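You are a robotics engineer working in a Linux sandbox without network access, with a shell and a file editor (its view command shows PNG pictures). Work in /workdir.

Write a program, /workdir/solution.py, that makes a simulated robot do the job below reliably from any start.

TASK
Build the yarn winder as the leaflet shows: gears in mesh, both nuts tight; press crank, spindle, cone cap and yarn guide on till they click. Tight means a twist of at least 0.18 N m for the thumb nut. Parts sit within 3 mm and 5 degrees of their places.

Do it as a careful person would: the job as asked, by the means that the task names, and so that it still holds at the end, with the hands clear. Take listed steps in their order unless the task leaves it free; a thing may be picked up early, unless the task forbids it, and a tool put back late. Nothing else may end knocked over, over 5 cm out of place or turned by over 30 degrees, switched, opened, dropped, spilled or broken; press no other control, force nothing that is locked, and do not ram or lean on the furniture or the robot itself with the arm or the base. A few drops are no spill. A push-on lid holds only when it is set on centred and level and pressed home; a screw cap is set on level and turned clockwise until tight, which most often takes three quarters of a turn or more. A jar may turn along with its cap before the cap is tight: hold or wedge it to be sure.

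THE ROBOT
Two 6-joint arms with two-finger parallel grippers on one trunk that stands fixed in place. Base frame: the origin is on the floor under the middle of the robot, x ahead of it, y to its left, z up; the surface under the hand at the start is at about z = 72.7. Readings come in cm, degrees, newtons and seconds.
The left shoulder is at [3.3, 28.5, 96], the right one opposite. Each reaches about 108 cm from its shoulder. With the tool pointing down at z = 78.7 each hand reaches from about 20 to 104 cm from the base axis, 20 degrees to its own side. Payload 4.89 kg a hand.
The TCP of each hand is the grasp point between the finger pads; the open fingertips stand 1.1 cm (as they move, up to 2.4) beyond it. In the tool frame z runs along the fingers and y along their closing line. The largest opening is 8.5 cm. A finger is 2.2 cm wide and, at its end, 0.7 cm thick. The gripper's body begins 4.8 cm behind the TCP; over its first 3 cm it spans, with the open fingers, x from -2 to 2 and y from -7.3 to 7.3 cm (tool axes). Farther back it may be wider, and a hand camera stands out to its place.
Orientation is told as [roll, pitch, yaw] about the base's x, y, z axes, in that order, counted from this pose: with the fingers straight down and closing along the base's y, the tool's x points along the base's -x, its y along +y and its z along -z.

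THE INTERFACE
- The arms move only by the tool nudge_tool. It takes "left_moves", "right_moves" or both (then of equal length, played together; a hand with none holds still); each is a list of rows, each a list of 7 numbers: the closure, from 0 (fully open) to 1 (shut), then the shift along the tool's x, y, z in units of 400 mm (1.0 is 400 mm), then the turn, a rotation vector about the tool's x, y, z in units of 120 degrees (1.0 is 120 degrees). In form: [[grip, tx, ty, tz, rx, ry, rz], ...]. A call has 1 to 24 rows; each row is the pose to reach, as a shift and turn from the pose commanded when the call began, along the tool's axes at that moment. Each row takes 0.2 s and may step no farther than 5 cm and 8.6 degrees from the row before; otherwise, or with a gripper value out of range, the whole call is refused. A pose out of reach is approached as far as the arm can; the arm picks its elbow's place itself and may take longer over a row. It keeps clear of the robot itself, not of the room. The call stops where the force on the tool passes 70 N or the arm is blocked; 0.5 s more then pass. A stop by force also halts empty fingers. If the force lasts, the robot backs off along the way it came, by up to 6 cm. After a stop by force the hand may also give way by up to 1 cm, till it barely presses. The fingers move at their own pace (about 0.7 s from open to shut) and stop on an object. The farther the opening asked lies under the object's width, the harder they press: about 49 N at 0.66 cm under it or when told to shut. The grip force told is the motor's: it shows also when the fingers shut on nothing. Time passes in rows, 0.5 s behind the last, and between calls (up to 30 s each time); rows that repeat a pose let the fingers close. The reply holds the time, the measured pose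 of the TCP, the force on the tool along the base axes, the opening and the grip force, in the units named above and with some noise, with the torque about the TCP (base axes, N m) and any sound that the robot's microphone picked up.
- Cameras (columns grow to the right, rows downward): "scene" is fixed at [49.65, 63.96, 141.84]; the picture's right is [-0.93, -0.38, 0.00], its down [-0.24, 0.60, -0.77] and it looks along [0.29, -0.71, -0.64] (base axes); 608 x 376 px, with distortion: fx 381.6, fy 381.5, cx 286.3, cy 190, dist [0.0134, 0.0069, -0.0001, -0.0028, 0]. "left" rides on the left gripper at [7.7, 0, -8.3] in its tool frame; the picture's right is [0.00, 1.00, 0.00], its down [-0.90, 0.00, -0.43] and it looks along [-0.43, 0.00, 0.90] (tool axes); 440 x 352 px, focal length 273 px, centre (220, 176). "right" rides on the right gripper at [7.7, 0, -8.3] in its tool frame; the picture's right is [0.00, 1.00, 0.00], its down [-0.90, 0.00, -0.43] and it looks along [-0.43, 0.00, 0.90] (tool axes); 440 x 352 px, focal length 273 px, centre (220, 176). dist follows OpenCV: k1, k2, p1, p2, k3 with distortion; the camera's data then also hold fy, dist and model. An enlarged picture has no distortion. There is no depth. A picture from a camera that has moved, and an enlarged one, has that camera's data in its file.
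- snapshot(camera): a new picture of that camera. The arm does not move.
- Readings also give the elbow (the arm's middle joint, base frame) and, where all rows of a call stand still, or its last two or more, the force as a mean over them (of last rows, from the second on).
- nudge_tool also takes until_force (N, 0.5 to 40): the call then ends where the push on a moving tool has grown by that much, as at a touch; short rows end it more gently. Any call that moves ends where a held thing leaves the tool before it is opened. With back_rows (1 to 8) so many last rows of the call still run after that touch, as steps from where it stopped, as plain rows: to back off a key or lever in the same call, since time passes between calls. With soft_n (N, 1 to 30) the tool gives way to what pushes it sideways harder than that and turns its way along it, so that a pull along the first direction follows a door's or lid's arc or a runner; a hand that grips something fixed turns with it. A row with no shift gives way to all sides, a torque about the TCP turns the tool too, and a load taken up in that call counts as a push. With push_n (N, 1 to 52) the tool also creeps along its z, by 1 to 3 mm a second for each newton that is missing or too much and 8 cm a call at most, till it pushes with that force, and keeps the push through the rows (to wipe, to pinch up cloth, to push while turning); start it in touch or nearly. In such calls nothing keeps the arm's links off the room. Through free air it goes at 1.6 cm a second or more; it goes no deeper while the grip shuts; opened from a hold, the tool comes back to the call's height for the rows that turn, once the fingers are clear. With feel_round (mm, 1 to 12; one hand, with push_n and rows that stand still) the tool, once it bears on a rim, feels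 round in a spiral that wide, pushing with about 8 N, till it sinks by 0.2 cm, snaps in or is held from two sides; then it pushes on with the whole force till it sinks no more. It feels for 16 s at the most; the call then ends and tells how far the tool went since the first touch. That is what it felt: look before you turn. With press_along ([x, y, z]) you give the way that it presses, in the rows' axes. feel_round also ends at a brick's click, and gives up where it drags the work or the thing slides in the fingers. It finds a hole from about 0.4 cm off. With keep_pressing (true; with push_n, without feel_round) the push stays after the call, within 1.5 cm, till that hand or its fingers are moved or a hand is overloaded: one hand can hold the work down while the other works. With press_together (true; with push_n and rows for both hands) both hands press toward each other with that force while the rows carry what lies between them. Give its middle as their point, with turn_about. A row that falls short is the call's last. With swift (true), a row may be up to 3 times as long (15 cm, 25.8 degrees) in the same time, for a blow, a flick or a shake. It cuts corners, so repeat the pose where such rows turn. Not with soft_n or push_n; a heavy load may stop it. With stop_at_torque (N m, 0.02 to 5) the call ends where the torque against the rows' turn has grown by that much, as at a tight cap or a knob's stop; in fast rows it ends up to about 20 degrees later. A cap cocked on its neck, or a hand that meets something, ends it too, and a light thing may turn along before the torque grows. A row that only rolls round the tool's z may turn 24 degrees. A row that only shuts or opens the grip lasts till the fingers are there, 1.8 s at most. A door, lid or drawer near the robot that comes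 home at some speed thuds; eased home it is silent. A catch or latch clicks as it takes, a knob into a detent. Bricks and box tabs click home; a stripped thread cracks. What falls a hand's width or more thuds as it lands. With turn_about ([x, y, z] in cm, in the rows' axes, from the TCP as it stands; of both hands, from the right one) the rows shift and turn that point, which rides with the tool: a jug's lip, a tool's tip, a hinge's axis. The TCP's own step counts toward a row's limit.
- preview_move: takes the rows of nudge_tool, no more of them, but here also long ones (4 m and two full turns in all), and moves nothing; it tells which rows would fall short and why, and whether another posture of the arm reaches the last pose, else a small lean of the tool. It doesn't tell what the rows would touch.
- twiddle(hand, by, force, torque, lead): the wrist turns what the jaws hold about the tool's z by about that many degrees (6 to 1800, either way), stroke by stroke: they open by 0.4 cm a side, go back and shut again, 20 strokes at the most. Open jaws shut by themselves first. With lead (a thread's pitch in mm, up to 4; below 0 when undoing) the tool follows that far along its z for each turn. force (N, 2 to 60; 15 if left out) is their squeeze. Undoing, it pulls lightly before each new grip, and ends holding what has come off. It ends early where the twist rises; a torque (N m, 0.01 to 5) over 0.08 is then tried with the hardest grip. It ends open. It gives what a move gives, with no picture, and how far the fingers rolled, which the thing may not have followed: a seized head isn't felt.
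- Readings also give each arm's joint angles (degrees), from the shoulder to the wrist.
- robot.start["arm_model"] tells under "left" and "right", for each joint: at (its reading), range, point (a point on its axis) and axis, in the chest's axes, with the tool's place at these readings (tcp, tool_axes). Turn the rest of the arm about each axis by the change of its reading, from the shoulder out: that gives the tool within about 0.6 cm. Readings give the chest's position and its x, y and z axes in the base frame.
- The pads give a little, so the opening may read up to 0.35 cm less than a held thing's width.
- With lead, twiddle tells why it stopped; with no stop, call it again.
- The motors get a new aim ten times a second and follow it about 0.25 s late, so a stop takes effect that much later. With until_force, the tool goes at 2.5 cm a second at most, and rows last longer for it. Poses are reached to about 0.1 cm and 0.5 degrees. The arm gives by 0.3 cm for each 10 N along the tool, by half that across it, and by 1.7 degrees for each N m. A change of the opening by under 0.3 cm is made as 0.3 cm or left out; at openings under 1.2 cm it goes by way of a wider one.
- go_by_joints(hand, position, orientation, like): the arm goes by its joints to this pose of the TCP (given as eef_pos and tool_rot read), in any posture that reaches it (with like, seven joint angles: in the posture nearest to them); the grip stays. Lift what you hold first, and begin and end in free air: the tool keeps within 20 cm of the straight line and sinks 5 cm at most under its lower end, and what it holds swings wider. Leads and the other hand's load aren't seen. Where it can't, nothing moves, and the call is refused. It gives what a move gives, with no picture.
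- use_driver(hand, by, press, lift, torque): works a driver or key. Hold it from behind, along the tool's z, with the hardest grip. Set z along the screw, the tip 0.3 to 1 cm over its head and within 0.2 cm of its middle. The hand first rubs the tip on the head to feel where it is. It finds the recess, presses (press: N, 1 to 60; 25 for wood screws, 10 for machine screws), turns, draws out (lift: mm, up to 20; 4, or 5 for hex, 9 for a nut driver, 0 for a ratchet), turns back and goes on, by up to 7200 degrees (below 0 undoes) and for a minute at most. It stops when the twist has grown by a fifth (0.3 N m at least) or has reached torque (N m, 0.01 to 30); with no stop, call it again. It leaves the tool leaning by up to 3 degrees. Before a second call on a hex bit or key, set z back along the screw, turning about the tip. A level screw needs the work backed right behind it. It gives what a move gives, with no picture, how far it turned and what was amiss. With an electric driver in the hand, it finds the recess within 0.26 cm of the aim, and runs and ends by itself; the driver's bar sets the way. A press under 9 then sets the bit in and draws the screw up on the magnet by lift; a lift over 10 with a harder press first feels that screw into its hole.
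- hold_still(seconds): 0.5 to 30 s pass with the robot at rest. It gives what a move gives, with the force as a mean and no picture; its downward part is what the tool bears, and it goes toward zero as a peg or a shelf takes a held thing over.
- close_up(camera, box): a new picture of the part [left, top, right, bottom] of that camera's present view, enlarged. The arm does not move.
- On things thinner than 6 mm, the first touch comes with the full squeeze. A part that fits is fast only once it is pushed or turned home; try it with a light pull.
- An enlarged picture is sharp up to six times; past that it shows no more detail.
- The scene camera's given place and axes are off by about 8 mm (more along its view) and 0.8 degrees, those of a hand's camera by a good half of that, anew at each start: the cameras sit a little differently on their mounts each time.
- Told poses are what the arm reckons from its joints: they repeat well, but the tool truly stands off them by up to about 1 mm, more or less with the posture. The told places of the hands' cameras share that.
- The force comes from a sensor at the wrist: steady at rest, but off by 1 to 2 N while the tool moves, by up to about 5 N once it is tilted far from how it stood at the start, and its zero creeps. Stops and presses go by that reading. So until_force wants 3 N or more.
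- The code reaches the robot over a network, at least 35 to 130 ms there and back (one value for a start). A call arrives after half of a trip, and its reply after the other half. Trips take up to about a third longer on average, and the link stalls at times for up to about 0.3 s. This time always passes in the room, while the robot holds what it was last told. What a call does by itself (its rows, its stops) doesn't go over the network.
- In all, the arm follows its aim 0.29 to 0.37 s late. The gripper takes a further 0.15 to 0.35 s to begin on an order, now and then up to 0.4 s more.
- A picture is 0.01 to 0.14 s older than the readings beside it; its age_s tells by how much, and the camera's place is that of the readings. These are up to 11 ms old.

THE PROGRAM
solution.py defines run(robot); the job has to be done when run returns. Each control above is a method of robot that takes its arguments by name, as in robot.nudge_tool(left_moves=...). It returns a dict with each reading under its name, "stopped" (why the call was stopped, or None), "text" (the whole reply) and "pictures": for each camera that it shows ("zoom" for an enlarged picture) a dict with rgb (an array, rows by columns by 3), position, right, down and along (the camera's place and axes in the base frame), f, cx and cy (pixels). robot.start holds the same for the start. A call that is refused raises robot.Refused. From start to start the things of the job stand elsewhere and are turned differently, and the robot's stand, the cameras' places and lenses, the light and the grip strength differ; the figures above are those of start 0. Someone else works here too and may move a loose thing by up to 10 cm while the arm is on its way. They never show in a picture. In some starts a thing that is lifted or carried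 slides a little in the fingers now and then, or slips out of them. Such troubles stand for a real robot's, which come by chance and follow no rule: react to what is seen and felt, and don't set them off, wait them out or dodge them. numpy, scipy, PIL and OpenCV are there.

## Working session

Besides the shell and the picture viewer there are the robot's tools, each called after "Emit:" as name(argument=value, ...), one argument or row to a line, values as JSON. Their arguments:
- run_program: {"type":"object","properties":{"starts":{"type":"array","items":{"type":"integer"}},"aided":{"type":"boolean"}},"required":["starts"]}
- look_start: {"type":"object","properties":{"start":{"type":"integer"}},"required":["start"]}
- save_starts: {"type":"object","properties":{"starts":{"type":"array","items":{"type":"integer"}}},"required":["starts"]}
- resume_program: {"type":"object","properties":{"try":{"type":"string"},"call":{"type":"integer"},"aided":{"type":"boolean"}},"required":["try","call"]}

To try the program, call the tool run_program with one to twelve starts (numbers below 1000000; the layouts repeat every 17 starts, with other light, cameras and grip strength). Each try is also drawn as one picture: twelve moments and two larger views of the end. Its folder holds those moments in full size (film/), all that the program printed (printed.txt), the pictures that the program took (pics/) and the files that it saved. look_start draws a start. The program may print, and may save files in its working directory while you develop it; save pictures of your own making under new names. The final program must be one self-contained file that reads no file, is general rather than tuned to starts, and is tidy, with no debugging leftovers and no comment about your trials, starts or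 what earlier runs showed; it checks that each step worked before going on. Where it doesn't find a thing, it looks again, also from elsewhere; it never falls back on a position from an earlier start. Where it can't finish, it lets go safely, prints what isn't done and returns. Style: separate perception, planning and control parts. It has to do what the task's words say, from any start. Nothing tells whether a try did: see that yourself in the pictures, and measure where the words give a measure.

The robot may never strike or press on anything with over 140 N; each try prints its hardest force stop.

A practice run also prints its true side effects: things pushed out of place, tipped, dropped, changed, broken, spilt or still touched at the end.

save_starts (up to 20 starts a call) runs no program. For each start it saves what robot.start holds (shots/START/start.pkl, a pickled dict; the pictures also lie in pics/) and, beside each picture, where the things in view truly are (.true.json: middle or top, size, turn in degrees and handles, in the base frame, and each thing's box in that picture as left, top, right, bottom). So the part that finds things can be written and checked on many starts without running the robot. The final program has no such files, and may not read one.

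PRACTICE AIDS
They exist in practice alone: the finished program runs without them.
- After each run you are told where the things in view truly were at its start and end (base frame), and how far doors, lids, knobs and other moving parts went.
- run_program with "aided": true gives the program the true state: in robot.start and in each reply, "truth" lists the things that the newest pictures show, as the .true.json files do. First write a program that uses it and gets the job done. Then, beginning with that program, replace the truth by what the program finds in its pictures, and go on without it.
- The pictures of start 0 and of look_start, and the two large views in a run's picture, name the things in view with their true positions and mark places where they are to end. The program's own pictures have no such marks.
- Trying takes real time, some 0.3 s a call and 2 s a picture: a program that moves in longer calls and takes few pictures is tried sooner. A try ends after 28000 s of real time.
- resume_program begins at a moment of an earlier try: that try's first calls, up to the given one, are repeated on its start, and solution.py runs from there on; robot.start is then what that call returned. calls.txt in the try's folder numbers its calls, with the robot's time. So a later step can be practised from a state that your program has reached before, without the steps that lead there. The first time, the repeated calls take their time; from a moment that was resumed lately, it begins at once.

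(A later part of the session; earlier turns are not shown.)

```bash
cd /workdir && cat src/00_head.py src/10_shapes.py src/15_parts.py
```

```text
"""Builds the yarn winder with two arms.

Lengths are in cm and angles in degrees. A pose is a 4 x 4 matrix. The "winder
frame" lies on the board under the middle of the winder's base: x runs from the
crank's end to the yarn guide's end, y away from the robot and z up.
"""
import copy
import itertools
from collections import namedtuple
from contextlib import suppress
from functools import cached_property, lru_cache

import cv2
import numpy as np
from scipy.spatial import ConvexHull
from scipy.spatial.transform import Rotation

# ---------------------------------------------------------------------------
# Geometry
# ---------------------------------------------------------------------------

X, Y, Z = np.eye(3)


class Trouble(Exception):
    """A step did not work out; it may be tried again."""


class Lost(Exception):
    """A part can't be found anywhere."""


def unit(v):
    v = np.asarray(v, float)
    return v / np.maximum(np.linalg.norm(v, axis=-1, keepdims=True), 1e-9)


def length(v):
    return float(np.linalg.norm(v))


def cross(a, b):
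    return np.array([a[1] * b[2] - a[2] * b[1], a[2] * b[0] - a[0] * b[2],
                     a[0] * b[1] - a[1] * b[0]])


def angle_between(a, b):
    return float(np.degrees(np.arctan2(length(cross(a, b)), np.dot(a, b))))


def wrap(angle, period=360.0):
    return (angle + period / 2) % period - period / 2


def bearing(v):
    return float(np.degrees(np.arctan2(v[1], v[0])))


def heading(angle):
    return np.array([np.cos(np.radians(angle)), np.sin(np.radians(angle)), 0.0])


def turn(axis, angle):
    """The rotation by `angle` about `axis`."""
    x, y, z = np.asarray(axis, float) / max(length(axis), 1e-12)
    k = np.array([[0, -z, y], [z, 0, -x], [-y, x, 0]])
    a = np.radians(angle)
    return np.eye(3) + np.sin(a) * k + (1 - np.cos(a)) * k @ k


def swing(a, b):
    """The shortest rotation that takes direction a to direction b."""
    axis = cross(a, b)
    if length(axis) < 1e-9:
        axis = cross(a, X if abs(a[0]) < 0.9 else Y)
    return turn(axis, angle_between(a, b))


def pose(place=(0, 0, 0), axes=None):
    result = np.eye(4)
    result[:3, 3] = place
    if axes is not None:
        result[:3, :3] = axes
    return result


def inverse(frame):
    axes = frame[:3, :3].T
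    return pose(-axes @ frame[:3, 3], axes)


def carry(frame, points):
    """Points given in `frame`, told in the frame's parent."""
    return np.asarray(points, float) @ frame[:3, :3].T + frame[:3, 3]


def shifted(frame, shift):
    return pose(shift) @ frame


def spun(frame, angle):
    """A pose turned about its own z."""
    return frame @ pose(axes=turn(Z, angle))


def turned_about(frame, point, rotation):
    return pose(point + rotation @ (frame[:3, 3] - point), rotation @ frame[:3, :3])


def nearest_likeness(frame, like, period):
    """Of the poses that look the same, a `period` apart, the one nearest to another pose."""
    between = inverse(frame) @ like
    spin = np.degrees(np.arctan2(between[1, 0] - between[0, 1], between[0, 0] + between[1, 1]))
    return spun(frame, spin - wrap(spin, period) if period else spin)


def small_motion(step):
    """The pose for a shift (first three) and a rotation vector in radians."""
    return pose(step[:3], Rotation.from_rotvec(step[3:]).as_matrix())


def motion_of(frame):
    return np.r_[frame[:3, 3], Rotation.from_matrix(frame[:3, :3]).as_rotvec()]


# ---------------------------------------------------------------------------
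# The arms' build
# ---------------------------------------------------------------------------

SHOULDER = {"left": np.array([6.0, 42.0, 96.0]), "right": np.array([6.0, -42.0, 96.0])}
WRIST_SIDESTEP = {"left": -13.4, "right": 13.4}
ARM_LENGTH = 81.7
WRIST_LINK = 10.0
TOOL_LENGTH = 24.2
ROLL_LIMIT = 168.0
FULL_OPENING = 8.5
CAMERA_MOUNT = pose([7.66, 0, -8.3], turn(Y, -25.48) @ turn(Z, 90))
FOCAL, PICTURE_SIZE = 273.4, np.array([440, 352])


def wrist_link(side, place, along):
    """For TCP places and tool directions: the direction of the link that leads to the
    wrist's centre, the joint at which it begins, and the end of the forearm."""
    centre = place - TOOL_LENGTH * along
    ahead, aside, _ = np.moveaxis(centre - SHOULDER[side], -1, 0)
    sidestep = WRIST_SIDESTEP[side]
    facing = np.arctan2(aside, ahead) - np.arcsin(np.clip(sidestep / np.hypot(ahead, aside), -1, 1))
    across = np.stack([-np.sin(facing), np.cos(facing), 0 * facing], axis=-1)
    link = unit(np.cross(along, across))
    joint = centre - WRIST_LINK * link
    return link, joint, joint - sidestep * across


def posture(side, tool):
    """The reach that is left at tool poses, and the angle of the last joint."""
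    x, along = tool[..., :3, 0], tool[..., :3, 2]
    link, _, forearm = wrist_link(side, tool[..., :3, 3], along)
    stretch = np.linalg.norm(forearm - SHOULDER[side], axis=-1)
    roll = np.arctan2((np.cross(x, link) * along).sum(axis=-1), -(link * x).sum(axis=-1))
    return np.minimum(ARM_LENGTH - stretch, stretch - 22), np.degrees(roll)


def tool_poses(side, places, alongs, rolls):
    link, _, _ = wrist_link(side, places, alongs)
    rolls = np.radians(rolls)[:, None]
    x = np.cross(link, alongs) * np.sin(rolls) - link * np.cos(rolls)
    tools = np.tile(np.eye(4), (len(x), 1, 1))
    tools[:, :3] = np.stack(np.broadcast_arrays(x, np.cross(alongs, x), alongs, places), axis=-1)
    return tools


def reachable(side, tool, spare=0.6):
    reach, roll = posture(side, tool)
    return (reach > spare) & (np.abs(roll) < ROLL_LIMIT)


def downward(yaw, lean=0.0):
    """Tool axes: fingers down, camera looking toward `yaw`; a positive lean tips
    the fingers that way too, which lowers the camera."""
    return turn(Z, yaw) @ turn(Y, -lean) @ np.diag([-1.0, 1.0, -1.0])


# ---------------------------------------------------------------------------
# Shapes
# ---------------------------------------------------------------------------

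def circle(radius, height, count, at=(0, 0)):
    angles = np.linspace(0, 2 * np.pi, count, endpoint=False)
    return np.column_stack([at[0] + radius * np.cos(angles), at[1] + radius * np.sin(angles),
                            np.full(count, float(height))])


class Shape:
    """A rigid thing: convex solids, the edges that a picture shows, and its bulk."""

    def __init__(self, spacing=0.15):
        self.spacing = spacing
        self.solids, self.faces, self.paints = [], [], []
        self.points, self.tangents, self.mantles, self.bends, self.wires = [], [], [], [], []
        self.bulk = []

    def solid(self, corners, paint):
        self.solids.append(corners)
        self.faces.append(np.unique(ConvexHull(corners).equations.round(5), axis=0))
        self.paints.append(paint)
        return self

    def prism(self, at, low, high, half=(0, 0), radii=(0, 0)):
        """Adds bulk: a rectangle, rounded by a radius that may taper from low to high."""
        self.bulk.append([*at, low, high, *half, *radii])
        return self

    def line(self, start, end):
        start, end = np.array(start, float), np.array(end, float)
        count = max(1, round(length(end - start) / self.spacing))
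        self.points.append(start + np.outer((np.arange(count) + 0.5) / count, end - start))
        self.tangents.append(np.tile(unit(end - start), (count, 1)))
        return self

    def ring(self, radius, height, at=(0, 0), slopes=None):
        """A round edge; between two `slopes` it is a bend, which shows only as a contour."""
        count = max(20, round(2 * np.pi * radius / self.spacing))
        points, out = circle(radius, height, count, at), circle(1, 0, count)
        if slopes is None:
            self.points.append(points)
            self.tangents.append(np.cross(Z, out))
        else:
            self.bends.append((points, np.cross(Z, out), [out - slope * Z for slope in slopes]))
        return self

    def wire(self, path, radius):
        self.wires.append((path, unit(np.gradient(path, axis=0)), radius))
        return self

    def lathe(self, profile, paint, at=(0, 0), smooth=()):
        """A turned solid from (radius, height) pairs; those in `smooth` show no crease."""
        radii, heights = zip(*profile)
        slopes = np.diff(radii) / np.diff(heights)
        self.solid(np.vstack([circle(r, h, 24, at) for r, h in profile]), paint)
        for index, (r, h) in enumerate(profile):
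            if index not in smooth:
                self.ring(r, h, at)
            elif 0 < index < len(slopes):
                self.ring(r, h, at, slopes[index - 1:index + 1])
        for (r, h), rise, slope in zip(profile, np.diff(heights), slopes):
            count = int(rise / self.spacing)
            for up in rise * (np.arange(count) + 0.5) / max(count, 1):
                self.mantles.append([*at, h + up, r + slope * up, slope])
        return self.prism(at, heights[0], heights[-1],
                          radii=radii if len(radii) == 2 else [max(radii)] * 2)

    def box(self, low, high, paint=None, edges=True):
        corners = np.array(list(itertools.product(*zip(low, high))), float)
        for a, b in itertools.combinations(corners if edges else [], 2):
            if np.count_nonzero(a - b) == 1:
                self.line(a, b)
        self.prism(corners.mean(axis=0)[:2], low[2], high[2], np.ptp(corners, axis=0)[:2] / 2)
        return self.solid(corners, paint)

    def teeth(self, count, flank, height, paint):
        """A ring of teeth; `flank` holds (radius, half width) pairs from root to tip."""
        outline = [(r, -w) for r, w in flank] + [(r, w) for r, w in flank[::-1]]
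        for index in range(count):
            spin = turn(Z, 360 * index / count)
            rims = [np.array([[x, y, h] for x, y in outline]) @ spin.T for h in (0, height)]
            self.solid(np.vstack(rims), paint)
            for rim in rims:
                for a, b in zip(rim, rim[1:]):
                    self.line(a, b)
        return self.prism((0, 0), 0, height, radii=[flank[-1][0]] * 2)

    def hides(self, points, eye, skin=-0.012):
        """Which of the points lie behind the shape, seen from `eye`."""
        faces = np.vstack(self.faces)
        firsts = np.cumsum([0] + [len(group) for group in self.faces[:-1]])
        rate = faces[:, :3] @ (eye - points).T + 1e-12
        crossing = (skin - faces[:, :3] @ points.T - faces[:, 3:]) / rate
        enters = np.maximum.reduceat(np.where(rate < 0, crossing, 0), firsts)
        leaves = np.minimum.reduceat(np.where(rate > 0, crossing, 1), firsts)
        return (enters < leaves).any(axis=0)

    def edges_from(self, eye):
        """Points on the creases and contours that show from `eye`, with their directions."""
        points, tangents = list(self.points), list(self.tangents)
        mantles = np.reshape(self.mantles, (-1, 5))
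        centre, radius, slope = mantles[:, :3], mantles[:, 3], mantles[:, 4]
        away = eye - centre
        cosine = (radius + slope * away[:, 2]) / (np.hypot(away[:, 0], away[:, 1]) + 1e-9)
        shows = np.abs(cosine) < 1
        for side in (-1, 1):
            angle = np.arctan2(away[:, 1], away[:, 0]) + side * np.arccos(cosine.clip(-1, 1))
            out = np.column_stack([np.cos(angle), np.sin(angle), 0 * angle])
            points.append((centre + radius[:, None] * out)[shows])
            tangents.append(unit(slope[:, None] * out + Z)[shows])
            for path, along, thickness in self.wires:
                points.append(path + side * thickness * unit(np.cross(along, eye - path)))
                tangents.append(along)
        for path, along, normals in self.bends:
            is_contour = (normals * (eye - path)).sum(axis=2).prod(axis=0) < 0
            points.append(path[is_contour])
            tangents.append(along[is_contour])
        points, tangents = np.vstack(points), np.vstack(tangents)
        shows = ~self.hides(points, eye)
        return points[shows], tangents[shows]

    def distance(self, points):
        """How far each point is from the shape's bulk; negative inside."""
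        nearest = np.inf
        x, y, z = np.moveaxis(np.asarray(points), -1, 0)
        for at_x, at_y, low, high, half_x, half_y, foot, top in self.bulk:
            aside = signed_hypot(np.abs(x - at_x) - half_x, np.abs(y - at_y) - half_y)
            aside -= foot + (top - foot) * np.clip((z - low) / (high - low), 0, 1)
            nearest = np.minimum(nearest, signed_hypot(aside, np.maximum(low - z, z - high)))
        return nearest

    @cached_property
    def corners(self):
        return np.vstack(self.solids + [path for path, _, _ in self.wires])

    @cached_property
    def skin(self):
        """A few points spread over the shape."""
        points = np.vstack([self.corners] + self.points)
        return points[np.unique((points / 0.8).round(), axis=0, return_index=True)[1]]


class Group:
    """Shapes, each with its pose, that are seen and fitted as one."""

    def __init__(self, members):
        self.members = [(shape, place, inverse(place)) for shape, place in members]

    def hides(self, points, eye, skin=-0.012):
        return np.any([shape.hides(carry(back, points), carry(back, eye), skin)
                       for shape, _, back in self.members], axis=0)

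    def edges_from(self, eye):
        points, tangents = [], []
        for shape, place, back in self.members:
            own, along = shape.edges_from(carry(back, eye))
            points.append(carry(place, own))
            tangents.append(along @ place[:3, :3].T)
        points, tangents = np.vstack(points), np.vstack(tangents)
        shows = ~self.hides(points, eye)
        return points[shows], tangents[shows]


def signed_hypot(a, b):
    """The distance from a corner, given the distances from its two sides."""
    return np.where((a > 0) & (b > 0), np.sqrt(a * a + b * b), np.maximum(a, b))


def fingertip(opening):
    """How far the fingertips stand beyond the TCP at an opening."""
    return float(np.sqrt(5.7 ** 2 - (opening / 2 - 0.59) ** 2) - 3.38)


def pad_shape(opening):
    """The two finger pads at an opening, in the tool's frame."""
    shape, tip = Shape(0.06), fingertip(opening)
    corner = [(0.7 + 0.4 * np.cos(a), tip - 0.4 + 0.4 * np.sin(a))
              for a in np.radians([0, 16, 33, 52, 71, 90])]
    half = [(1.1, tip - 3.7)] + corner
    profile = half + [(-x, z) for x, z in half[::-1]]
    for side in (-1, 1):
        rims = [np.array([(x, side * (opening / 2 + y), z) for x, z in profile])
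                for y in (0.013, 0.677)]
        shape.solid(np.vstack(rims), None)
        for rim in rims:
            for start, end in zip(rim, rim[1:]):
                shape.line(start, end)
        shape.line(rims[0][0], rims[1][0]).line(rims[0][3], rims[1][3])
    return shape


def hand_shape(opening):
    """What the fingers hide at an opening, in the tool's frame."""
    shape, tip, inner = Shape(), fingertip(opening), opening / 2 - 0.06
    for side in (-1, 1):
        for width, outer, root, end in ((1.16, inner + 0.8, tip - 3.8, tip + 0.06),
                                        (0.85, inner + 1.5, tip - 4.5, tip - 0.65),
                                        (1.9, min(inner + 4.5, 7.3), -5.0, tip - 3.5)):
            shape.box([-width, side * inner, root], [width, side * outer, end], edges=False)
    return shape


# ---------------------------------------------------------------------------
# The kit
# ---------------------------------------------------------------------------

TABLE_HEIGHT = 72.7
BOARD_MIDDLE, BOARD_HALF, BOARD_THICKNESS = np.array([0, -1.5]), np.array([40, 18.5]), 0.8
BASE_HALF, DECK = np.array([13.8, 5.5]), 2.4
STUDS, CRANK_THROW = (-11.5, 7.8), 4.5
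LARGE_AXLE, IDLER_AXLE, SMALL_AXLE, GUIDE_SOCKET = -5.99, -0.19, 3.61, 11.8

# A stretch of a part that the fingers can close across: where its axis stands, from
# which height to which it runs, and how wide it is at these two ends.
Handle = namedtuple("Handle", "x low high widths")


class Part:
    """A kind of part.

    `period` is the turn about its axis after which it looks the same (0 if it is round);
    `grip_period` is the same for the stretch that the fingers take.
    `rests` tells, in its own axes, which way is up when it lies other than upright.
    """

    def __init__(self, name, shape, handles=(), period=0.0, rests=(), fixing="slide"):
        self.name, self.shape, self.handles = name, shape, handles
        self.period, self.rests, self.fixing = period, [unit(up) for up in rests], fixing
        self.paint = shape.paints[0]
        low, high = shape.corners.min(axis=0), shape.corners.max(axis=0)
        self.middle = (low + high) / 2
        self.size = 2 * np.linalg.norm(shape.corners - self.middle, axis=1).max()
        self.round, self.grip_period = period < 90, period
        self.girth = 0.85 * high[1]


def tilted(*angles):
    return [turn(Y, angle) @ Z for angle in angles]


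def gear(name, count, height, paint, rests):
    tip, root = count / 8 + 0.23, count / 8 - 0.28
    shape = Shape(0.2).lathe([(root, 0), (root, 1.2)], paint, smooth=(0, 1))
    shape.lathe([(1.1, 1.2), (1.1, height - 0.15), (0.95, height)], paint, smooth=(1,))
    shape.teeth(count, [(root, 0.19), (tip - 0.22, 0.165), (tip, 0.06)], 1.2, paint)
    shape.ring(0.425, height).ring(0.425, 0)
    part = Part(name, shape, [Handle(0, 0, 1.2, (2 * tip, 2 * tip))], 360 / count, tilted(*rests))
    if height > 3:
        part.handles, part.grip_period = [Handle(0, 1.2, height - 0.15, (2.2, 2.2))], 0
    return part


def base_shape():
    shape = Shape(0.25).box([*-BASE_HALF, 0], [*BASE_HALF, DECK], edges=False)
    rim = [(*BASE_HALF * signs, DECK) for signs in ((-1, -1), (1, -1), (1, 1), (-1, 1))]
    for start, end in zip(rim, rim[1:] + rim[:1]):
        shape.line(start, end)
    for x, top in ((STUDS[0], 6.4), (LARGE_AXLE, 6.6), (IDLER_AXLE, 5.5), (SMALL_AXLE, 6.6),
                   (STUDS[1], 6.4)):
        shape.lathe([(0.4, DECK), (0.4, top - 0.15), (0.3, top)], None, (x, 0), smooth=(0, 1))
    return shape.ring(0.545, DECK, (GUIDE_SOCKET, 0))


def plate_shape():
    shape = Shape(0.25).box([-11.1, -2, 0], [11.1, 2, 0.8], "wood")
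    for x, radius in ((STUDS[0], 0.47), (LARGE_AXLE, 1.19), (IDLER_AXLE, 0.49), (SMALL_AXLE, 1.19),
                      (STUDS[1], 0.47)):
        for height in (0, 0.8):
            shape.ring(radius, height, (x - np.mean(STUDS), 0))
    return shape


def sleeve_shape():
    profile = [(0.85, 0), (0.895, 0.05), (0.895, 1.75), (0.85, 1.8)]
    return Shape(0.1).lathe(profile, "black", smooth=(1, 2)).ring(0.44, 1.8).ring(0.44, 0)


def nut_shape():
    knurl = [(1.39, 0.4), (1.47, 0.48), (1.47, 1.32), (1.39, 1.4)]
    shape = Shape(0.12).lathe([(0.8, 0), (0.8, 0.4)], "brass").lathe(knurl, "brass", smooth=(1, 2))
    return shape.ring(0.43, 1.4).ring(0.43, 0)


def crank_shape():
    hub = [(1.51, 0), (1.6, 0.08), (1.6, 1.72), (1.54, 1.8)]
    knob = [(0.63, 0.93), (0.93, 1.72), (0.93, 3.68), (0.6, 4.23)]
    shape = Shape().lathe(hub, "black", smooth=(1, 2)).ring(1.22, 0)
    shape.box([-5.44, -0.71, 0.06], [-1.4, 0.71, 0.93], "black")
    return shape.lathe(knob, "wood", (-CRANK_THROW, 0), smooth=(1, 2))


def spindle_shape():
    shape = Shape().lathe([(1.6, 0), (1.6, 1.6)], "white").lathe([(2.8, 1.6), (2.8, 2.2)], "white")
    return shape.lathe([(0.5, 2.2), (0.5, 10.0), (0.4, 10.2)], "white", smooth=(1,)).ring(1.22, 0)


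def cone_shape():
    return Shape().lathe([(2.2, 0), (1.45, 6.8)], "purple").ring(0.55, 6.8).ring(0.55, 0)


def cap_shape():
    profile = [(1.03, 0), (1.1, 0.17), (1.1, 1.35), (0.98, 1.6)]
    return Shape(0.1).lathe(profile, "orange", smooth=(1, 2)).ring(0.62, 0)


def guide_post_shape():
    shape = Shape().lathe([(0.4, 0), (0.5, 0.15), (0.5, 1.2)], "wood", smooth=(1,))
    shape.lathe([(0.9, 1.2), (0.9, 7.4), (0.49, 7.95)], "wood", smooth=(1,))
    shape.wire(np.linspace([0, 0, 8.1], [0, 0, 11.2], 20), 0.15)
    return shape.prism((0, 0), 7.95, 11.3, radii=(0.2, 0.2))


def guide_shape():
    angles = np.radians(np.linspace(-45, 228, 30))
    hook = np.column_stack([0 * angles, 0.89 * np.cos(angles), 12.45 + 0.89 * np.sin(angles)])
    link = np.linspace([0, 0.08, 11.45], [0, 0.55, 11.75], 12)
    return guide_post_shape().wire(hook, 0.15).wire(link, 0.15).prism((0, 0), 11.3, 13.5, (0.2, 1.2))


BASE = Part("base", base_shape())
BLOCK = Shape().box([-2.5, -2.5, -0.4], [2.5, 2.5, 1.2])
GUIDE_POST = guide_post_shape()
GUIDE_IN_BLOCK = Part("yarn guide", guide_shape().box(*BLOCK.corners[[0, -1]], "wood"))
BOARD = Shape().box([*BOARD_MIDDLE - BOARD_HALF, -3], [*BOARD_MIDDLE + BOARD_HALF, 0], edges=False)
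LEAFLET = Shape().box([-28, 0, 5.5], [33, 15, 29.5], edges=False)
LEAFLET_PLACE = pose([0, 18.5, 0], turn(X, -25))
RAILS = Shape().box([-7.5, -2.9, -1.2], [-6.4, 2.6, 0]).box([6.4, -2.9, -1.2], [7.5, 2.6, 0])
LARGE_GEAR = gear("large gear", 28, 5.35, "red", (124, 180))
IDLER_GEAR = gear("idler gear", 18, 1.7, "yellow", (90, 162, 180))
SMALL_GEAR = gear("small gear", 12, 5.35, "blue", (99, 180))
SLEEVE = Part("spacer sleeve", sleeve_shape(), [Handle(0, 0, 1.8, (1.8, 1.8))], 0, tilted(90))
PLATE = Part("bridge plate", plate_shape(), [Handle(x, 0, 0.8, (4, 4)) for x in (0, -3.5, 3.5)], 360)
NUT = Part("thumb nut", nut_shape(), [Handle(0, 0.45, 1.35, (2.95, 2.95))], 0, tilted(90, 180),
           "screw")
CRANK = Part("crank", crank_shape(),
             [Handle(0, 0, 1.8, (3.2, 3.2)), Handle(-CRANK_THROW, 1.6, 3.7, (1.9, 1.9))], 360,
             [(0.146, 0.989, 0), (0.146, -0.989, 0), (-0.4, 0, -0.91)], "click")
SPINDLE = Part("spindle", spindle_shape(), [Handle(0, 2.2, 10, (1, 1))], 0, tilted(106, 53), "click")
CONE = Part("yarn cone", cone_shape(), [Handle(0, 0, 6.8, (4.4, 2.9))], 0, tilted(96.3, 180))
CAP = Part("cone cap", cap_shape(), [Handle(0, 0.1, 1.4, (2.2, 2.2))], 0, tilted(90, 180), "click")
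GUIDE = Part("yarn guide", guide_shape(), [Handle(0, 1.2, 7.4, (1.8, 1.8))], 360,
             tilted(90, -90), "click")

# The leaflet's steps: the part, its seat along the base and over the board, and how far
# it travels on its post or in its socket.
Step = namedtuple("Step", "part x height travel")
STEPS = [
    Step(LARGE_GEAR, LARGE_AXLE, DECK, 4.2),
    Step(IDLER_GEAR, IDLER_AXLE, DECK, 3.1),
    Step(SMALL_GEAR, SMALL_AXLE, DECK, 4.2),
    Step(SLEEVE, STUDS[0], DECK, 4.0),
    Step(SLEEVE, STUDS[1], DECK, 4.0),
    Step(PLATE, np.mean(STUDS), 4.2, 3.55),
    Step(NUT, STUDS[0], 5.0, 1.4),
    Step(NUT, STUDS[1], 5.0, 1.4),
    Step(CRANK, LARGE_AXLE, 6.8, 0.95),
    Step(SPINDLE, SMALL_AXLE, 6.8, 0.95),
    Step(CONE, SMALL_AXLE, 9.0, 8.0),
    Step(CAP, SMALL_AXLE, 15.85, 1.15),
    Step(GUIDE, GUIDE_SOCKET, 1.2, 1.2),
]
# How far over its seat a part may be felt or seen and still count as put on, by its fixing.
SEAT_PLAY = {"slide": 0.45, "click": 0.55, "screw": 1.15}
# Parts that are the same when turned over.
REVERSIBLE = (SLEEVE, PLATE)
THICKNESS = {IDLER_GEAR: 1.7, SLEEVE: 1.8, NUT: 1.4, CRANK: 1.8, CAP: 1.6}
# The height at which fingertips can press on a part from above.
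TOPS = {CRANK: 1.8, SPINDLE: 10.2, CAP: 1.6, GUIDE: 13.5}
# The holders that the kit keeps two parts in, and where on the board to look for them.
Holder = namedtuple("Holder", "shape place")
HOLDERS = {PLATE: Holder(RAILS, pose([0, 11.5, 1.2])), GUIDE: Holder(BLOCK, pose([33, 11, 0.4]))}
MESHES_WITH = {IDLER_GEAR: LARGE_GEAR, SMALL_GEAR: IDLER_GEAR}
```

```bash
cd /workdir && sed -n 1,420p src/60_job.py
```

```text
# ---------------------------------------------------------------------------
# Control: moving about and looking
# ---------------------------------------------------------------------------

SURVEY_SPOTS = [(-29, -12), (-29, 6), (29, 6), (29, -12), (0, -14), (0, 8), (-42, -2), (42, -2),
                (-18, -3), (18, -3), (-36, 16), (36, 16)]


class Scout:
    """Moves the hands about the table and keeps the scene up to date from their cameras."""

    def __init__(self, robot):
        self.arms = {side: Arm(robot, side) for side in SHOULDER}
        self.first_views = [View(robot.start["pictures"][side]) for side in SHOULDER]
        self.scene, self.base_is_known = None, False

    @property
    def tools(self):
        return {side: arm.tool for side, arm in self.arms.items()}

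    def travel(self, arm, goal):
        way = plan_way(self.scene, arm.side, arm.tool, goal, arm.opening, arm.load)
        if arm.play(way) or length(arm.tool[:3, 3] - goal[:3, 3]) > 1.5:
            raise Trouble(f"the {arm.side} hand fell short: {arm.stopped}")

    def park(self, side):
        if length(self.arms[side].tool[:3, 3] - PARKED[side][:3, 3]) > 2:
            self.travel(self.arms[side], PARKED[side])

    def use(self, side):
        """One arm, with the other out of its way."""
        self.park(other(side))
        return self.arms[side]

    def look_at(self, point, distance, side=None, slant=14):
        """Brings a hand's camera over a point and gives that arm."""
        def effort(side):
            return length(point - SHOULDER[side]) + 0.2 * length(point - self.arms[side].tool[:3, 3])

        arm = self.use(side or min(SHOULDER, key=effort))
        if not arm.load and arm.asked < FULL_OPENING:
            arm.set_jaws(FULL_OPENING)
        self.travel(arm, plan_look(self.scene, arm.side, point, distance, slant))
        arm.rest()
        return arm

    def screens(self):
        return self.scene.fixtures + [(Group(self.scene.built), self.scene.winder)]

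    def find_board(self):
        board, score = guess_winder(self.first_views)
        self.scene = Scene(board)
        if score < 0.5:
            views = [self.look_at(np.array([x, y, TABLE_HEIGHT]), 50).snapshot()
                     for y in (35, 0, -35) for x in (62, 85)]
            board, score = guess_winder(views + self.first_views)
            self.scene = Scene(board)
        if score < 0.4:
            raise Trouble("the board is not in sight")

    def calibrate(self, side):
        """Finds how a hand's camera sits on its mount, from where it sees the finger pads."""
        outward = -1 if side == "left" else 1
        trials = []
        for x, y in ((24, -10), (30, -16), (20, -20), (5, -23), (27, -3)):
            arm = self.look_at(carry(self.scene.board, [outward * x, y, 0]), 27, side)
            arm.balance = white_balance(arm.snapshot())
            pads = [[0.4, sign * (arm.opening / 2 + 0.4), fingertip(arm.opening) - 1.2] for sign in (-1, 1)]
            trials.append(fit_pads(arm.opening, arm.tool, [arm.close_up(pad, 6) for pad in carry(arm.tool, pads)]))
            if trials[-1].support > 0.7:
                break
        arm.mount = inverse(max(trials, key=lambda fit: fit.support).frame) @ CAMERA_MOUNT

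    def locate_base(self, side=None):
        """Finds where the base stands, unless that is known, looking ever more widely."""
        scene, built = self.scene, Group(self.scene.built)
        for distance, doubt, spin in [(28, 3, 2), (36, 5, 6), (48, 13, 30)]:
            if self.base_is_known:
                break
            middle = carry(scene.winder, 3 * Z)
            view = self.look_at(middle, distance, side).close_up(middle, 32 + 2 * doubt)
            frame = fit_near(built, scene.winder, view, doubt, spin, (-1, 0, 1)).frame
            arm = self.look_at(carry(frame, 3 * Z), 26, side)
            views = [arm.close_up(carry(frame, [x, 0, 3]), 21) for x in (-7, 7)]
            fit = fit_edges(built, frame, views, 0.4, STANDING)
            if fit.support > 0.5:
                scene.move_winder(fit.frame)
                self.base_is_known = True
        if not self.base_is_known:
            raise Trouble("the base is not in sight")

    def get_ready(self):
        """Readies both cameras, finds the base and takes stock of the parts."""
        self.find_board()
        for side in SHOULDER:
            self.calibrate(side)
        self.locate_base(side)
        self.scene.board = self.scene.winder
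        self.search(list(dict.fromkeys(step.part for step in STEPS)))

    def look_in_holder(self, part):
        """Looks for the plate on its rails or the yarn guide in its block."""
        place = self.scene.board @ HOLDERS[part].place
        middle = carry(place, part.middle)
        view = self.look_at(middle, 30).close_up(middle, 1.2 * part.size + 6)
        fit = fit_in_holder(part, place, view)
        if fit.score > POSSIBLE:
            self.scene.note(Thing(part, fit.frame, max(fit.score, SURE)))

    def search(self, parts, near=None):
        """Looks about for those of the parts that are lacking, first round a point."""
        scene = self.scene
        for part in HOLDERS:
            if part in parts:
                self.look_in_holder(part)
        spots = list(carry(scene.board, [(x, y, 0) for x, y in SURVEY_SPOTS]))
        rounds = [(spot, 3, SURE) for spot in spots[:4]] + [(spot, 8, LIKELY) for spot in spots[4:] + spots[:4]]
        if near is not None:
            rounds = [(np.r_[near[:2], scene.board[2, 3]], 4, LIKELY)] + sorted(
                rounds[:4], key=lambda entry: length(entry[0] - near)) + rounds[4:]
        for spot, depth, least in rounds:
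            lacking = [part for part in parts if scene.lacking(part, least - 0.05) > 0]
            if lacking:
                self.survey(spot, lacking, depth)

    def survey(self, spot, parts, depth):
        """Looks for parts from high over a spot, at up to `depth` places for each."""
        scene, arm = self.scene, self.look_at(spot, 40)
        view, yaw = arm.snapshot(), bearing(scene.board[:3, 0])
        area = searched_area(view, scene.board)
        known = [(thing.part, thing.frame) for thing in scene.loose if thing.score > SURE]
        for part, frame in known + [(part, scene.winder @ place) for part, place in scene.seated]:
            area &= view.silhouette(part.shape, frame) == 0
        hints = [(strength, part, pixel) for part in parts
                 for strength, pixel in blobs(view, part, view.scale_at(spot), area, depth)]
        doubtful = []
        for _, part, pixel in sorted(hints, key=lambda hint: -hint[0]):
            if scene.lacking(part, SURE) <= 0 or not area[pixel[::-1]]:
                continue
            point = view.on_level(pixel, scene.board[2, 3] + 1)
            close = arm.close_up(point, 1.9 * part.size + 4, self.screens())
            fit = recognise(part, close, point, scene.floor_at(point), yaw)[0]
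            if fit.score > SURE:
                scene.note(Thing(part, fit.frame, fit.score))
                area &= cv2.dilate(view.silhouette(part.shape, fit.frame), np.ones((9, 9))) == 0
            elif fit.score > POSSIBLE:
                doubtful.append((Thing(part, fit.frame, fit.score), close))
        looked_at = []
        for thing, close in sorted(doubtful, key=lambda entry: -entry[0].score):
            taken = [old for old in scene.loose if old.score > SURE]
            taken += [old for old in looked_at if old.part is thing.part]
            if scene.lacking(thing.part, SURE) > 0 and all(length(old.middle - thing.middle) > 1.5 for old in taken):
                looked_at.append(thing)
                self.look_closer(thing, close, arm.side)

    def look_closer(self, thing, view, side=None):
        """Takes a second view of a thing, and notes it if both agree."""
        arm = self.look_at(thing.middle, 26, side, slant=26)
        sighting = self.examine(thing, [view, self.picture_of(arm, thing)])
        if sighting.score > LIKELY:
            self.scene.note(sighting)

    def picture_of(self, arm, thing):
        return arm.close_up(thing.middle, 1.3 * thing.part.size + 3, self.screens())

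    def examine(self, thing, views):
        fit = examine(thing.part, thing.frame, views, self.scene.floor_at(thing.middle),
                      bearing(self.scene.board[:3, 0]))
        return Thing(thing.part, fit.frame, fit.score)


# ---------------------------------------------------------------------------
# Control: the steps of the leaflet
# ---------------------------------------------------------------------------

# Where to try next when a part misses its post: across the pads, and from pad to pad.
PROBES = [(0.2, 0), (-0.2, 0), (0, 0.2), (0, -0.2), (0.4, 0), (-0.4, 0), (0, 0)]


class Builder(Scout):
    """Puts the parts on, one by one, and checks each before it takes the next."""

    def __init__(self, robot):
        super().__init__(robot)
        self.last_seen, self.goes_smoothly = None, True

    def build(self):
        self.get_ready()
        for step in STEPS:
            self.do_step(step)
            print(f"The {step.part.name} is on.")
        self.square_crank()

    def do_step(self, step):
        scene = self.scene
        scene.mishaps, self.last_seen, self.goes_smoothly = [], None, True
        for _ in range(16):
            try:
                self.locate_base()
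                thing = self.choose(step)
                if thing.balks or not is_on_seat(scene, thing, step):
                    self.move(thing, step)
                elif self.fasten(thing, step):
                    scene.loose.remove(thing)
                    scene.seated.append((step.part, seated_place(scene, thing, step)))
                    return
                else:
                    thing.balks = True
            except Trouble as trouble:
                print(f"Trying again, as {trouble}.")
                self.goes_smoothly = self.base_is_known = False
                for arm in self.arms.values():
                    self.clear_hand(arm)
        raise Trouble(f"the {step.part.name} would not go on")

    def choose(self, step):
        """The loose part for a step that lies nearest to its seat."""
        scene, seat = self.scene, seats(self.scene, step)[0]
        if scene.lacking(step.part) > 0:
            with suppress(Trouble):
                scene.note(self.check_seat(self.look_at(seat[:3, 3], 26, slant=26), step, seat, LIKELY))
        if scene.lacking(step.part) > 0:
            self.search([step.part], self.last_seen)
        things = [thing for thing in scene.loose if thing.part is step.part]
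        if not things:
            raise Lost(f"the {step.part.name} is nowhere in sight")
        return min(things, key=lambda thing: length(thing.middle - seat[:3, 3]))

    def move(self, thing, step):
        """Takes a part to its seat, or to a spot where it can be taken better."""
        try:
            move = plan_move(self.scene, thing, step)
        except Trouble:
            self.scene.loose.remove(thing)
            self.look_closer(thing, self.picture_of(self.look_at(thing.middle, 26, slant=0), thing))
            raise
        arm = self.use(move.side)
        if not self.pick(arm, thing, move):
            return
        if move.stage is None:
            self.put_on(arm, step)
        else:
            self.set_down(arm, [(move.stage, 0)])

    def pick(self, arm, thing, move):
        """Looks at a part from two sides and, if it lies as planned, lifts it."""
        scene, part = self.scene, thing.part
        hover = thing.frame @ move.tool @ pose(-HOVER * Z)
        arm.set_jaws(move.width + move.play)
        views = []
        for tool in (plan_peek(scene, arm.side, hover, arm.opening), hover):
            self.travel(arm, tool)
            arm.rest()
            views.append(self.picture_of(arm, thing))
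        seen = self.examine(thing, views)
        scene.loose.remove(thing)
        self.last_seen = thing.middle
        has_stayed = length(seen.middle - thing.middle) < 0.5
        if seen.score < POSSIBLE - 0.1 * has_stayed:
            scene.mishaps.append(thing.frame @ move.tool)
            raise Trouble(f"the {part.name} is not where it was seen")
        # The turn of the standing yarn guide was seen better from above.
        keeps_turn = part is GUIDE and seen.frame[2, 2] > 0.99 and abs(seen.frame[:, 0] @ thing.frame[:, 0]) > 0.8
        seen.frame = nearest_likeness(seen.frame, thing.frame, 0 if keeps_turn else part.period)
        seen.looks = thing.looks + 1
        scene.loose.append(seen)
        grasp = adapt_grasp(part, thing.frame, seen.frame, move)
        change = motion_of(inverse(thing.frame @ move.tool) @ grasp)
        if length(change[:3]) > 1.2 or length(change[3:]) > np.radians(8) or not has_room(scene, move, grasp, seen):
            scene.mishaps += [grasp] * (seen.looks > 2)
            return False
        self.close_on(arm, grasp, move)
        inside = inverse(arm.tool) @ seen.frame
        inside[1, 3] -= carry(inside, move.contact)[1]
        arm.load = Load(part, inside, move)
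        if scene.is_over_base(seen.middle) and arm.tug():
            arm.release()
            seen.is_fast = True
            raise Trouble(f"the {part.name} sits fast")
        scene.loose.remove(seen)
        arm.glide(shifted(arm.tool, 2.5 * Z), 0.5)
        return True

    def close_on(self, arm, grasp, move):
        """Goes gently to a grasp and shuts the fingers."""
        near = grasp @ pose(-2 * Z)
        way = straight_way(arm.side, arm.tool, near, 0.5) + straight_way(arm.side, near, grasp, 0.3)
        if not arm.play(way, until_force=6):
            arm.settle(grasp)
        if length(arm.tool[:3, 3] - grasp[:3, 3]) > 0.3:
            self.scene.mishaps.append(grasp)
            raise Trouble("the fingers have met something")
        arm.set_jaws(move.width - PINCH)
        if not arm.holds or abs(arm.opening - move.width + 0.1) > 0.35:
            self.scene.mishaps.append(grasp)
            arm.set_jaws(move.width + move.play)
            raise Trouble("the fingers have not got the part")

    def bring_over(self, arm, goals, height, easy_lean=45):
        """Carries the held part over one of some poses, and looks how it sits in the fingers."""
        load = arm.load
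        for _ in range(3):
            goal = plan_put(self.scene, arm.side, arm.tool, load, goals, height, easy_lean)
            self.travel(arm, shifted(goal @ inverse(load.inside), height * Z))
            arm.rest()
            if not self.check_grip(arm):
                break
        return goal

    def check_grip(self, arm):
        """Measures the held part's pose; tells whether it has slid."""
        load = arm.load
        frame = arm.tool @ load.inside
        self.last_seen = frame[:3, 3]
        view = arm.close_up(carry(frame, load.part.middle), 1.1 * load.part.size + 1.5, self.screens())
        grip = pose(carry(frame, load.contact), arm.tool[:3, :3])
        frame, has_slid = fit_held(load.part, frame, grip, view)
        load.inside = inverse(arm.tool) @ frame
        return has_slid

    def draw_back(self, arm):
        arm.glide(arm.tool @ pose(-HOVER * Z), 1.5)
        arm.rest()

    def set_down(self, arm, spots):
        """Sets the held part down on the board."""
        part = arm.load.part
        goals = [(spun(spot, spin), toll) for spot, toll in spots
                 for spin in range(0, 360, 10 if part.round else 360)]
        goal = self.bring_over(arm, goals, 2.0)
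        tool = goal @ inverse(arm.load.inside)
        arm.glide(shifted(tool, Z), 0.5, until_force=5)
        arm.lower(1.7, 4)
        thing = Thing(part, shifted(goal, (arm.tool[:3, 3] - tool[:3, 3]) * [1, 1, 0]), SURE)
        arm.release()
        self.scene.loose.append(thing)
        self.draw_back(arm)
        return thing

    def aim(self, arm, goal):
        """A pose at the winder, corrected by a look at the winder from where the hand is."""
        scene, load = self.scene, arm.load
        view = arm.close_up(goal[:3, 3], 24, [(load.part.shape, arm.tool @ load.inside)] if load else [])
        fit = fit_edges(Group(scene.built), scene.winder, [view], 0.3, (0.1, 0.1, 0.01, 0.01, 0.01, 0.3))
        if fit.support < 0.4 and fit.count > 50:
            raise Trouble("the base is not where it was seen")
        goal = fit.frame @ inverse(scene.winder) @ goal
        scene.move_winder(fit.frame)
        return goal

    def put_on(self, arm, step):
        """Puts the held part on its seat, presses it if it has to click, and looks at it."""
        scene, part = self.scene, step.part
        for _ in range(3):
            goal = self.bring_over(arm, ways_to_sit(scene, step), step.travel + 2, 1.2 * easy_seat_lean(part))
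            goal = self.aim(arm, goal)
            tool = goal @ inverse(arm.load.inside)
            # A yarn guide that may be turned wrongly must not click before it has been looked at.
            loosely = part is GUIDE and not (self.goes_smoothly and goal[:3, 0] @ scene.winder[:3, 0] > 0.99)
            if self.thread_on(arm, step, goal, shifted(tool, 0.6 * loosely * Z)):
                break
            arm.glide(shifted(arm.tool, (step.travel + 2 + tool[2, 3] - arm.tool[2, 3]) * Z), 0.5)
        else:
            raise Trouble(f"the {part.name} does not find its place")
        hardest = 12 if part is CRANK else HARDEST_PRESS  # The crank would twist in the fingers.
        clicked = part.fixing == "click" and not loosely and arm.press(0.3, hardest)
        arm.ease()
        held = arm.tool @ arm.load.inside
        arm.release()
        self.draw_back(arm)
        goal = spun(goal, bearing((inverse(goal) @ held)[:3, 0]))
        scene.loose.append(self.check_seat(arm, step, goal))
        scene.loose[-1].is_fast = clicked

    def thread_on(self, arm, step, goal, tool):
        """Lowers the held part along its post or into its socket; tells whether it is on."""
        entry = shifted(goal @ inverse(arm.load.inside), (step.travel + 0.4) * Z)
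        arm.sounds = ""
        arm.glide(entry, 0.5)
        arm.settle(entry)
        wiggles = iter(np.array([0.2, -0.4, 0.6, -0.8]) * step.part.period)
        aside = unit(tool[:3, 1] * [1, 1, 0])
        for x, y in PROBES:
            arm.lower(arm.tool[2, 3] - tool[2, 3] + 0.35)
            left, sunk = arm.tool[2, 3] - tool[2, 3], entry[2, 3] - arm.tool[2, 3]
            if left < SEAT_PLAY[step.part.fixing] and sunk > 0.65:
                return True
            if step.part in MESHES_WITH and abs(left - 1.2) < 0.3:
                arm.wiggle(goal[:3, 3], next(wiggles, 0))
            elif sunk > 2.4 and step.part is not PLATE:
                return True
            else:
                above = shifted(tool, x * cross(aside, Z) + y * aside + (left + 0.5) * Z)
                arm.play([shifted(arm.tool, 0.5 * Z), above, above])
                arm.settle(above)
        return False

    def check_seat(self, arm, step, goal, least=0.0):
        """Looks where on its post a part has come to rest."""
        part = step.part
        view = arm.close_up(carry(goal, part.middle), 1.3 * part.size + 3, self.screens())
        fit = fit_on_post(part, goal, step.travel, view)
        if fit.support < 0.35 or fit.score < least:
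            raise Trouble(f"the {part.name} is not seen on its place")
        return Thing(part, fit.frame, SURE)

    def fasten(self, thing, step):
        """Makes a part on its seat fast, as its kind needs; tells whether it is."""
        if step.part.fixing == "screw":
            return self.screw_down(thing, step)
        if step.part.fixing == "slide" or thing.is_fast:
            return True
        if step.part is GUIDE:
            spin = self.turn_on_seat(step, bearing(seated_place(self.scene, thing, step)[:3, 0]), 45)
            thing.frame = spun(seats(self.scene, step)[0], spin)
            if abs(spin) > 3:
                return False
        return self.press_from_above(step)

    def turn_on_seat(self, step, expected, doubt):
```

```bash
cd /workdir && sed -n '421,$p' src/60_job.py; cat src/50_arm.py
```

```text
        """Looks from above by how much a part is turned on its seat."""
        seat = seats(self.scene, step)[0]
        arm = self.look_at(carry(seat, step.part.middle), 26)
        seat = self.aim(arm, seat)
        view = arm.close_up(carry(seat, step.part.middle * Z), 17)
        return fit_spin(step.part, seat, view, expected + np.arange(-doubt, doubt, 5))

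    def reach_down(self, side, tool, opening):
        """Brings an empty hand gently to a pose at the winder, and gives that arm."""
        arm = self.use(side)
        arm.set_jaws(opening)
        self.travel(arm, tool @ pose(-HOVER * Z))
        arm.rest()
        tool = self.aim(arm, tool)
        if arm.glide(tool, 0.4, until_force=7):
            raise Trouble("the fingers have met something")
        arm.settle(tool)
        return arm

    def screw_down(self, thing, step):
        """Runs a nut down its stud and tightens it; tells whether it is tight on the plate."""
        width, is_tight = NUT.handles[0].widths[0], False
        place = carry(seats(self.scene, step)[0], (0.45 + fingertip(width)) * Z)
        side, arc = plan_upright(self.scene, place, width + NUT_PLAY, thing, self.tools)
        arm = self.reach_down(side, tool_poses(side, place, -Z, [np.mean(arc)])[0], width + NUT_PLAY)
        for _ in range(8):
            if is_tight or not arm.run_nut_down(arc, width, 9):
                break
            arm.roll_to(np.mean(arc) - 15)
            is_tight = arm.tighten_nut()
        self.draw_back(arm)
        seat = self.aim(arm, seats(self.scene, step)[0])
        self.scene.loose.remove(thing)
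        thing.frame = self.check_seat(arm, step, seat).frame
        self.scene.loose.append(thing)
        return is_tight and thing.frame[2, 3] - seat[2, 3] < 0.35

    def press_from_above(self, step):
        """Presses a part home with the fingertips; tells whether it clicked."""
        point = carry(seats(self.scene, step)[0], (TOPS[step.part] + 1) * Z)
        arm = self.reach_down(*plan_touch(self.scene, point, 0, self.tools), 0)
        arm.sounds = ""
        clicked = arm.lower(1.8) and arm.press(0.8)
        self.draw_back(arm)
        return clicked

    def square_crank(self):
        """Turns the crank to point along the base, as on the leaflet, if it has gone round."""
        scene, width = self.scene, CRANK.handles[0].widths[0]
        index = [step.part for step in STEPS].index(CRANK)
        step = STEPS[index]
        for _ in range(9):
            spin, seat = self.turn_on_seat(step, 0, 180), seats(scene, step)[0]
            scene.seated[index] = CRANK, spun(pose([step.x, 0, step.height]), spin)
            if abs(spin) < 2.5:
                return
            side, tool = plan_touch(scene, carry(seat, 1.15 * Z), width + 0.9, self.tools)
            arm = self.reach_down(side, tool, width + 0.9)
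            arm.set_jaws(width - 0.4)
            arm.wiggle(seat[:3, 3], np.clip(-spin, -25, 25))
            arm.set_jaws(width + 0.9)
            self.draw_back(arm)
        raise Trouble("the crank does not point along the base")

    def clear_hand(self, arm):
        """Brings a hand out of whatever went wrong; a part still held is set down."""
        with suppress(Trouble):
            if arm.load and arm.holds:
                self.set_down(arm, list(stages(self.scene, arm.load.part)))
        with suppress(Trouble):
            if arm.load and arm.holds:
                arm.lower(arm.tool[2, 3] - TABLE_HEIGHT, 5)
        with suppress(Trouble):
            if arm.load:
                self.last_seen = arm.tool[:3, 3]
                arm.release()
            if self.scene.room(arm.side, arm.tool[None], arm.opening)[0] < 2.5:
                self.draw_back(arm)

    def stand_down(self):
        """Leaves both hands empty and clear of the work."""
        for side, arm in self.arms.items():
            self.clear_hand(arm)
            with suppress(Trouble):
                self.park(side)


def run(robot):
    builder = Builder(robot)
    try:
        builder.build()
    except (Trouble, Lost) as trouble:
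        print(f"Giving up, as {trouble}.")
        for step in STEPS[len(builder.scene.seated):]:
            print(f"The {step.part.name} is not on.")
    builder.stand_down()
# ---------------------------------------------------------------------------
# Control: one arm
# ---------------------------------------------------------------------------

PINCH = 0.66
NUT_PLAY = 0.55
HARDEST_PRESS = 54.0
THREAD_PITCH = 0.125
TIGHT = 0.26


class Load:
    """A part in the fingers: its pose in the tool's frame, and how it is held."""

    def __init__(self, part, inside, move):
        self.part, self.inside = part, inside
        self.width, self.play, self.contact = move.width, move.play, move.contact


class Arm:
    """An arm with its gripper, its camera and its latest readings."""

    def __init__(self, robot, side):
        self.robot, self.side = robot, side
        self.mount, self.balance = CAMERA_MOUNT, 1.0
        self.load, self.sounds = None, ""
        self.read(robot.start)
        self.asked, self.free_force = self.opening, self.force

    def read(self, reply):
        angles = reply[self.side + "_tool_rot"]
        self.tool = pose(reply[self.side + "_eef_pos"],
                         Rotation.from_euler("xyz", angles, degrees=True).as_matrix() @ downward(0))
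        self.force = np.array(reply[self.side + "_wrist_force"], float)
        self.opening = reply[self.side + "_opening"]
        self.squeeze = reply[self.side + "_grasp_force"]
        self.stopped = reply.get("stopped")
        self.sounds += str(reply.get("heard") or "")

    @property
    def push(self):
        """The force of what the hand touches."""
        return self.force - self.free_force

    @property
    def holds(self):
        return self.squeeze > 6 and self.opening > self.asked + 0.03

    @property
    def clicked(self):
        return "snap" in self.sounds or "click" in self.sounds

    def play(self, poses, openings=None, **options):
        """Runs through tool poses, a row each; tells why it was stopped, if it was."""
        openings = [self.asked] * len(poses) if openings is None else openings
        for first in range(0, len(poses), 24):
            rows, back = [], inverse(self.tool)
            for tool, opening in zip(poses[first:first + 24], openings[first:]):
                motion = motion_of(back @ tool)
                rows.append(np.r_[np.clip(1 - opening / FULL_OPENING, 0, 1), motion[:3] / 40,
                                  np.degrees(motion[3:]) / 120].tolist())
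            try:
                self.read(self.robot.nudge_tool(**{self.side + "_moves": rows}, **options))
            except self.robot.Refused as refusal:
                raise Trouble(f"a move was refused: {refusal}") from refusal
            self.asked = opening
            if self.load and not self.holds:
                raise Trouble(f"the {self.load.part.name} has left the fingers")
            if self.stopped:
                break
        return self.stopped

    def glide(self, goal, step, **options):
        return self.play(straight_way(self.side, self.tool, goal, step), **options)

    def rest(self):
        """Lets the arm come to rest in free air."""
        self.read(self.robot.hold_still(seconds=0.5))
        self.free_force = self.force

    def settle(self, goal):
        """Takes up the last bit by which a pose was missed; short steps overshoot."""
        for _ in range(2):
            miss = motion_of(inverse(self.tool) @ goal)
            if length(miss[:3]) < 0.07 and length(miss[3:]) < np.radians(0.7):
                return
            self.play([self.tool @ small_motion(miss / 2)])

    def set_jaws(self, opening):
        self.play([self.tool], [opening])

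    def release(self):
        load, self.load = self.load, None
        self.set_jaws(load.width + load.play)

    def lower(self, depth, force=7):
        """Goes straight down; tells whether it met something."""
        return bool(self.glide(shifted(self.tool, -depth * Z), 0.2, until_force=force))

    def tug(self):
        """Lifts the held part a little; if it doesn't come along, goes back and tells so."""
        start = self.tool
        self.glide(shifted(start, 0.5 * Z), 0.25)
        is_fast = self.push[2] < -4.5
        if is_fast:
            self.glide(shifted(start, self.yield_to(self.push)), 0.25)
        return is_fast

    def yield_to(self, force):
        """How far the arm gives under a force."""
        along = self.tool[:3, 2]
        return 0.015 * (force + (force @ along) * along)

    def ease(self):
        """Gives way until the hand barely presses."""
        for _ in range(4):
            if length(self.push) < 3:
                return
            self.glide(shifted(self.tool, self.yield_to(self.push)), 1.0)

    def wiggle(self, point, angle):
        """Turns the held part about the upright through a point."""
        self.glide(turned_about(self.tool, point, turn(Z, angle)), 1.0)

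    def press(self, depth, hardest=HARDEST_PRESS):
        """Pushes straight down, ever harder, till something clicks or `depth` is used up."""
        lowest = self.tool[2, 3] - depth
        for _ in range(30):
            if self.clicked or self.push[2] > hardest or self.tool[2, 3] < lowest:
                break
            if self.play([shifted(self.tool, self.yield_to(self.push * [0.7, 0.7, 0] - 8 * Z))]):
                break
        self.ease()
        return self.clicked

    def roll_to(self, roll, shift=0 * Z, **options):
        """Turns the hand about its own axis to an angle of its last joint."""
        angle = roll - posture(self.side, self.tool)[1]
        shares = np.linspace(0, 1, 2 + int(abs(angle) / 23))[1:]
        return self.play([shifted(spun(self.tool, share * angle), share * shift) for share in shares],
                         **options)

    def run_nut_down(self, arc, width, turns):
        """Turns a nut stroke by stroke; tells whether it began to resist within `turns`."""
        first, last = arc
        lead, back = THREAD_PITCH * (last - first) / 360 * Z, 0 * Z
        for _ in range(int(turns * 360 / (last - first)) + 1):
            self.roll_to(first, back)
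            self.set_jaws(width - 0.4)
            resists = self.roll_to(last, -lead, stop_at_torque=0.12)
            gripped, back = self.holds, lead + self.yield_to(self.push * [0.5, 0.5, 0])
            self.set_jaws(width + NUT_PLAY)
            if not gripped:
                raise Trouble("the nut is not between the fingers")
            if resists:
                return True
        return False

    def tighten_nut(self):
        """Twists a nut home; tells whether the torque for a tight nut was reached."""
        self.read(self.robot.twiddle(hand=self.side, by=45, lead=10 * THREAD_PITCH, torque=TIGHT))
        self.asked = self.opening
        return "torque asked" in (self.stopped or "")

    def view_of(self, picture, screens):
        screens = [(hand_shape(self.opening), self.tool), *screens]
        return View(picture, self.tool @ self.mount, screens, self.balance)

    def snapshot(self):
        return self.view_of(self.robot.snapshot(camera=self.side)["pictures"][self.side], [])

    def close_up(self, point, span, screens=()):
        """An enlarged picture, `span` cm wide, round a point."""
        local = carry(inverse(self.tool @ self.mount), point)
        scale = FOCAL / max(local[2], 1)
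        half = PICTURE_SIZE / 2 * np.clip(span * scale / PICTURE_SIZE[0], 0.168, 0.995)
        middle = np.clip(local[:2] * scale + PICTURE_SIZE / 2, half, PICTURE_SIZE - half)
        box = np.r_[middle - half, middle + half].tolist()
        reply = self.robot.close_up(camera=self.side, box=box)
        return self.view_of(reply["pictures"]["zoom"], screens)
```

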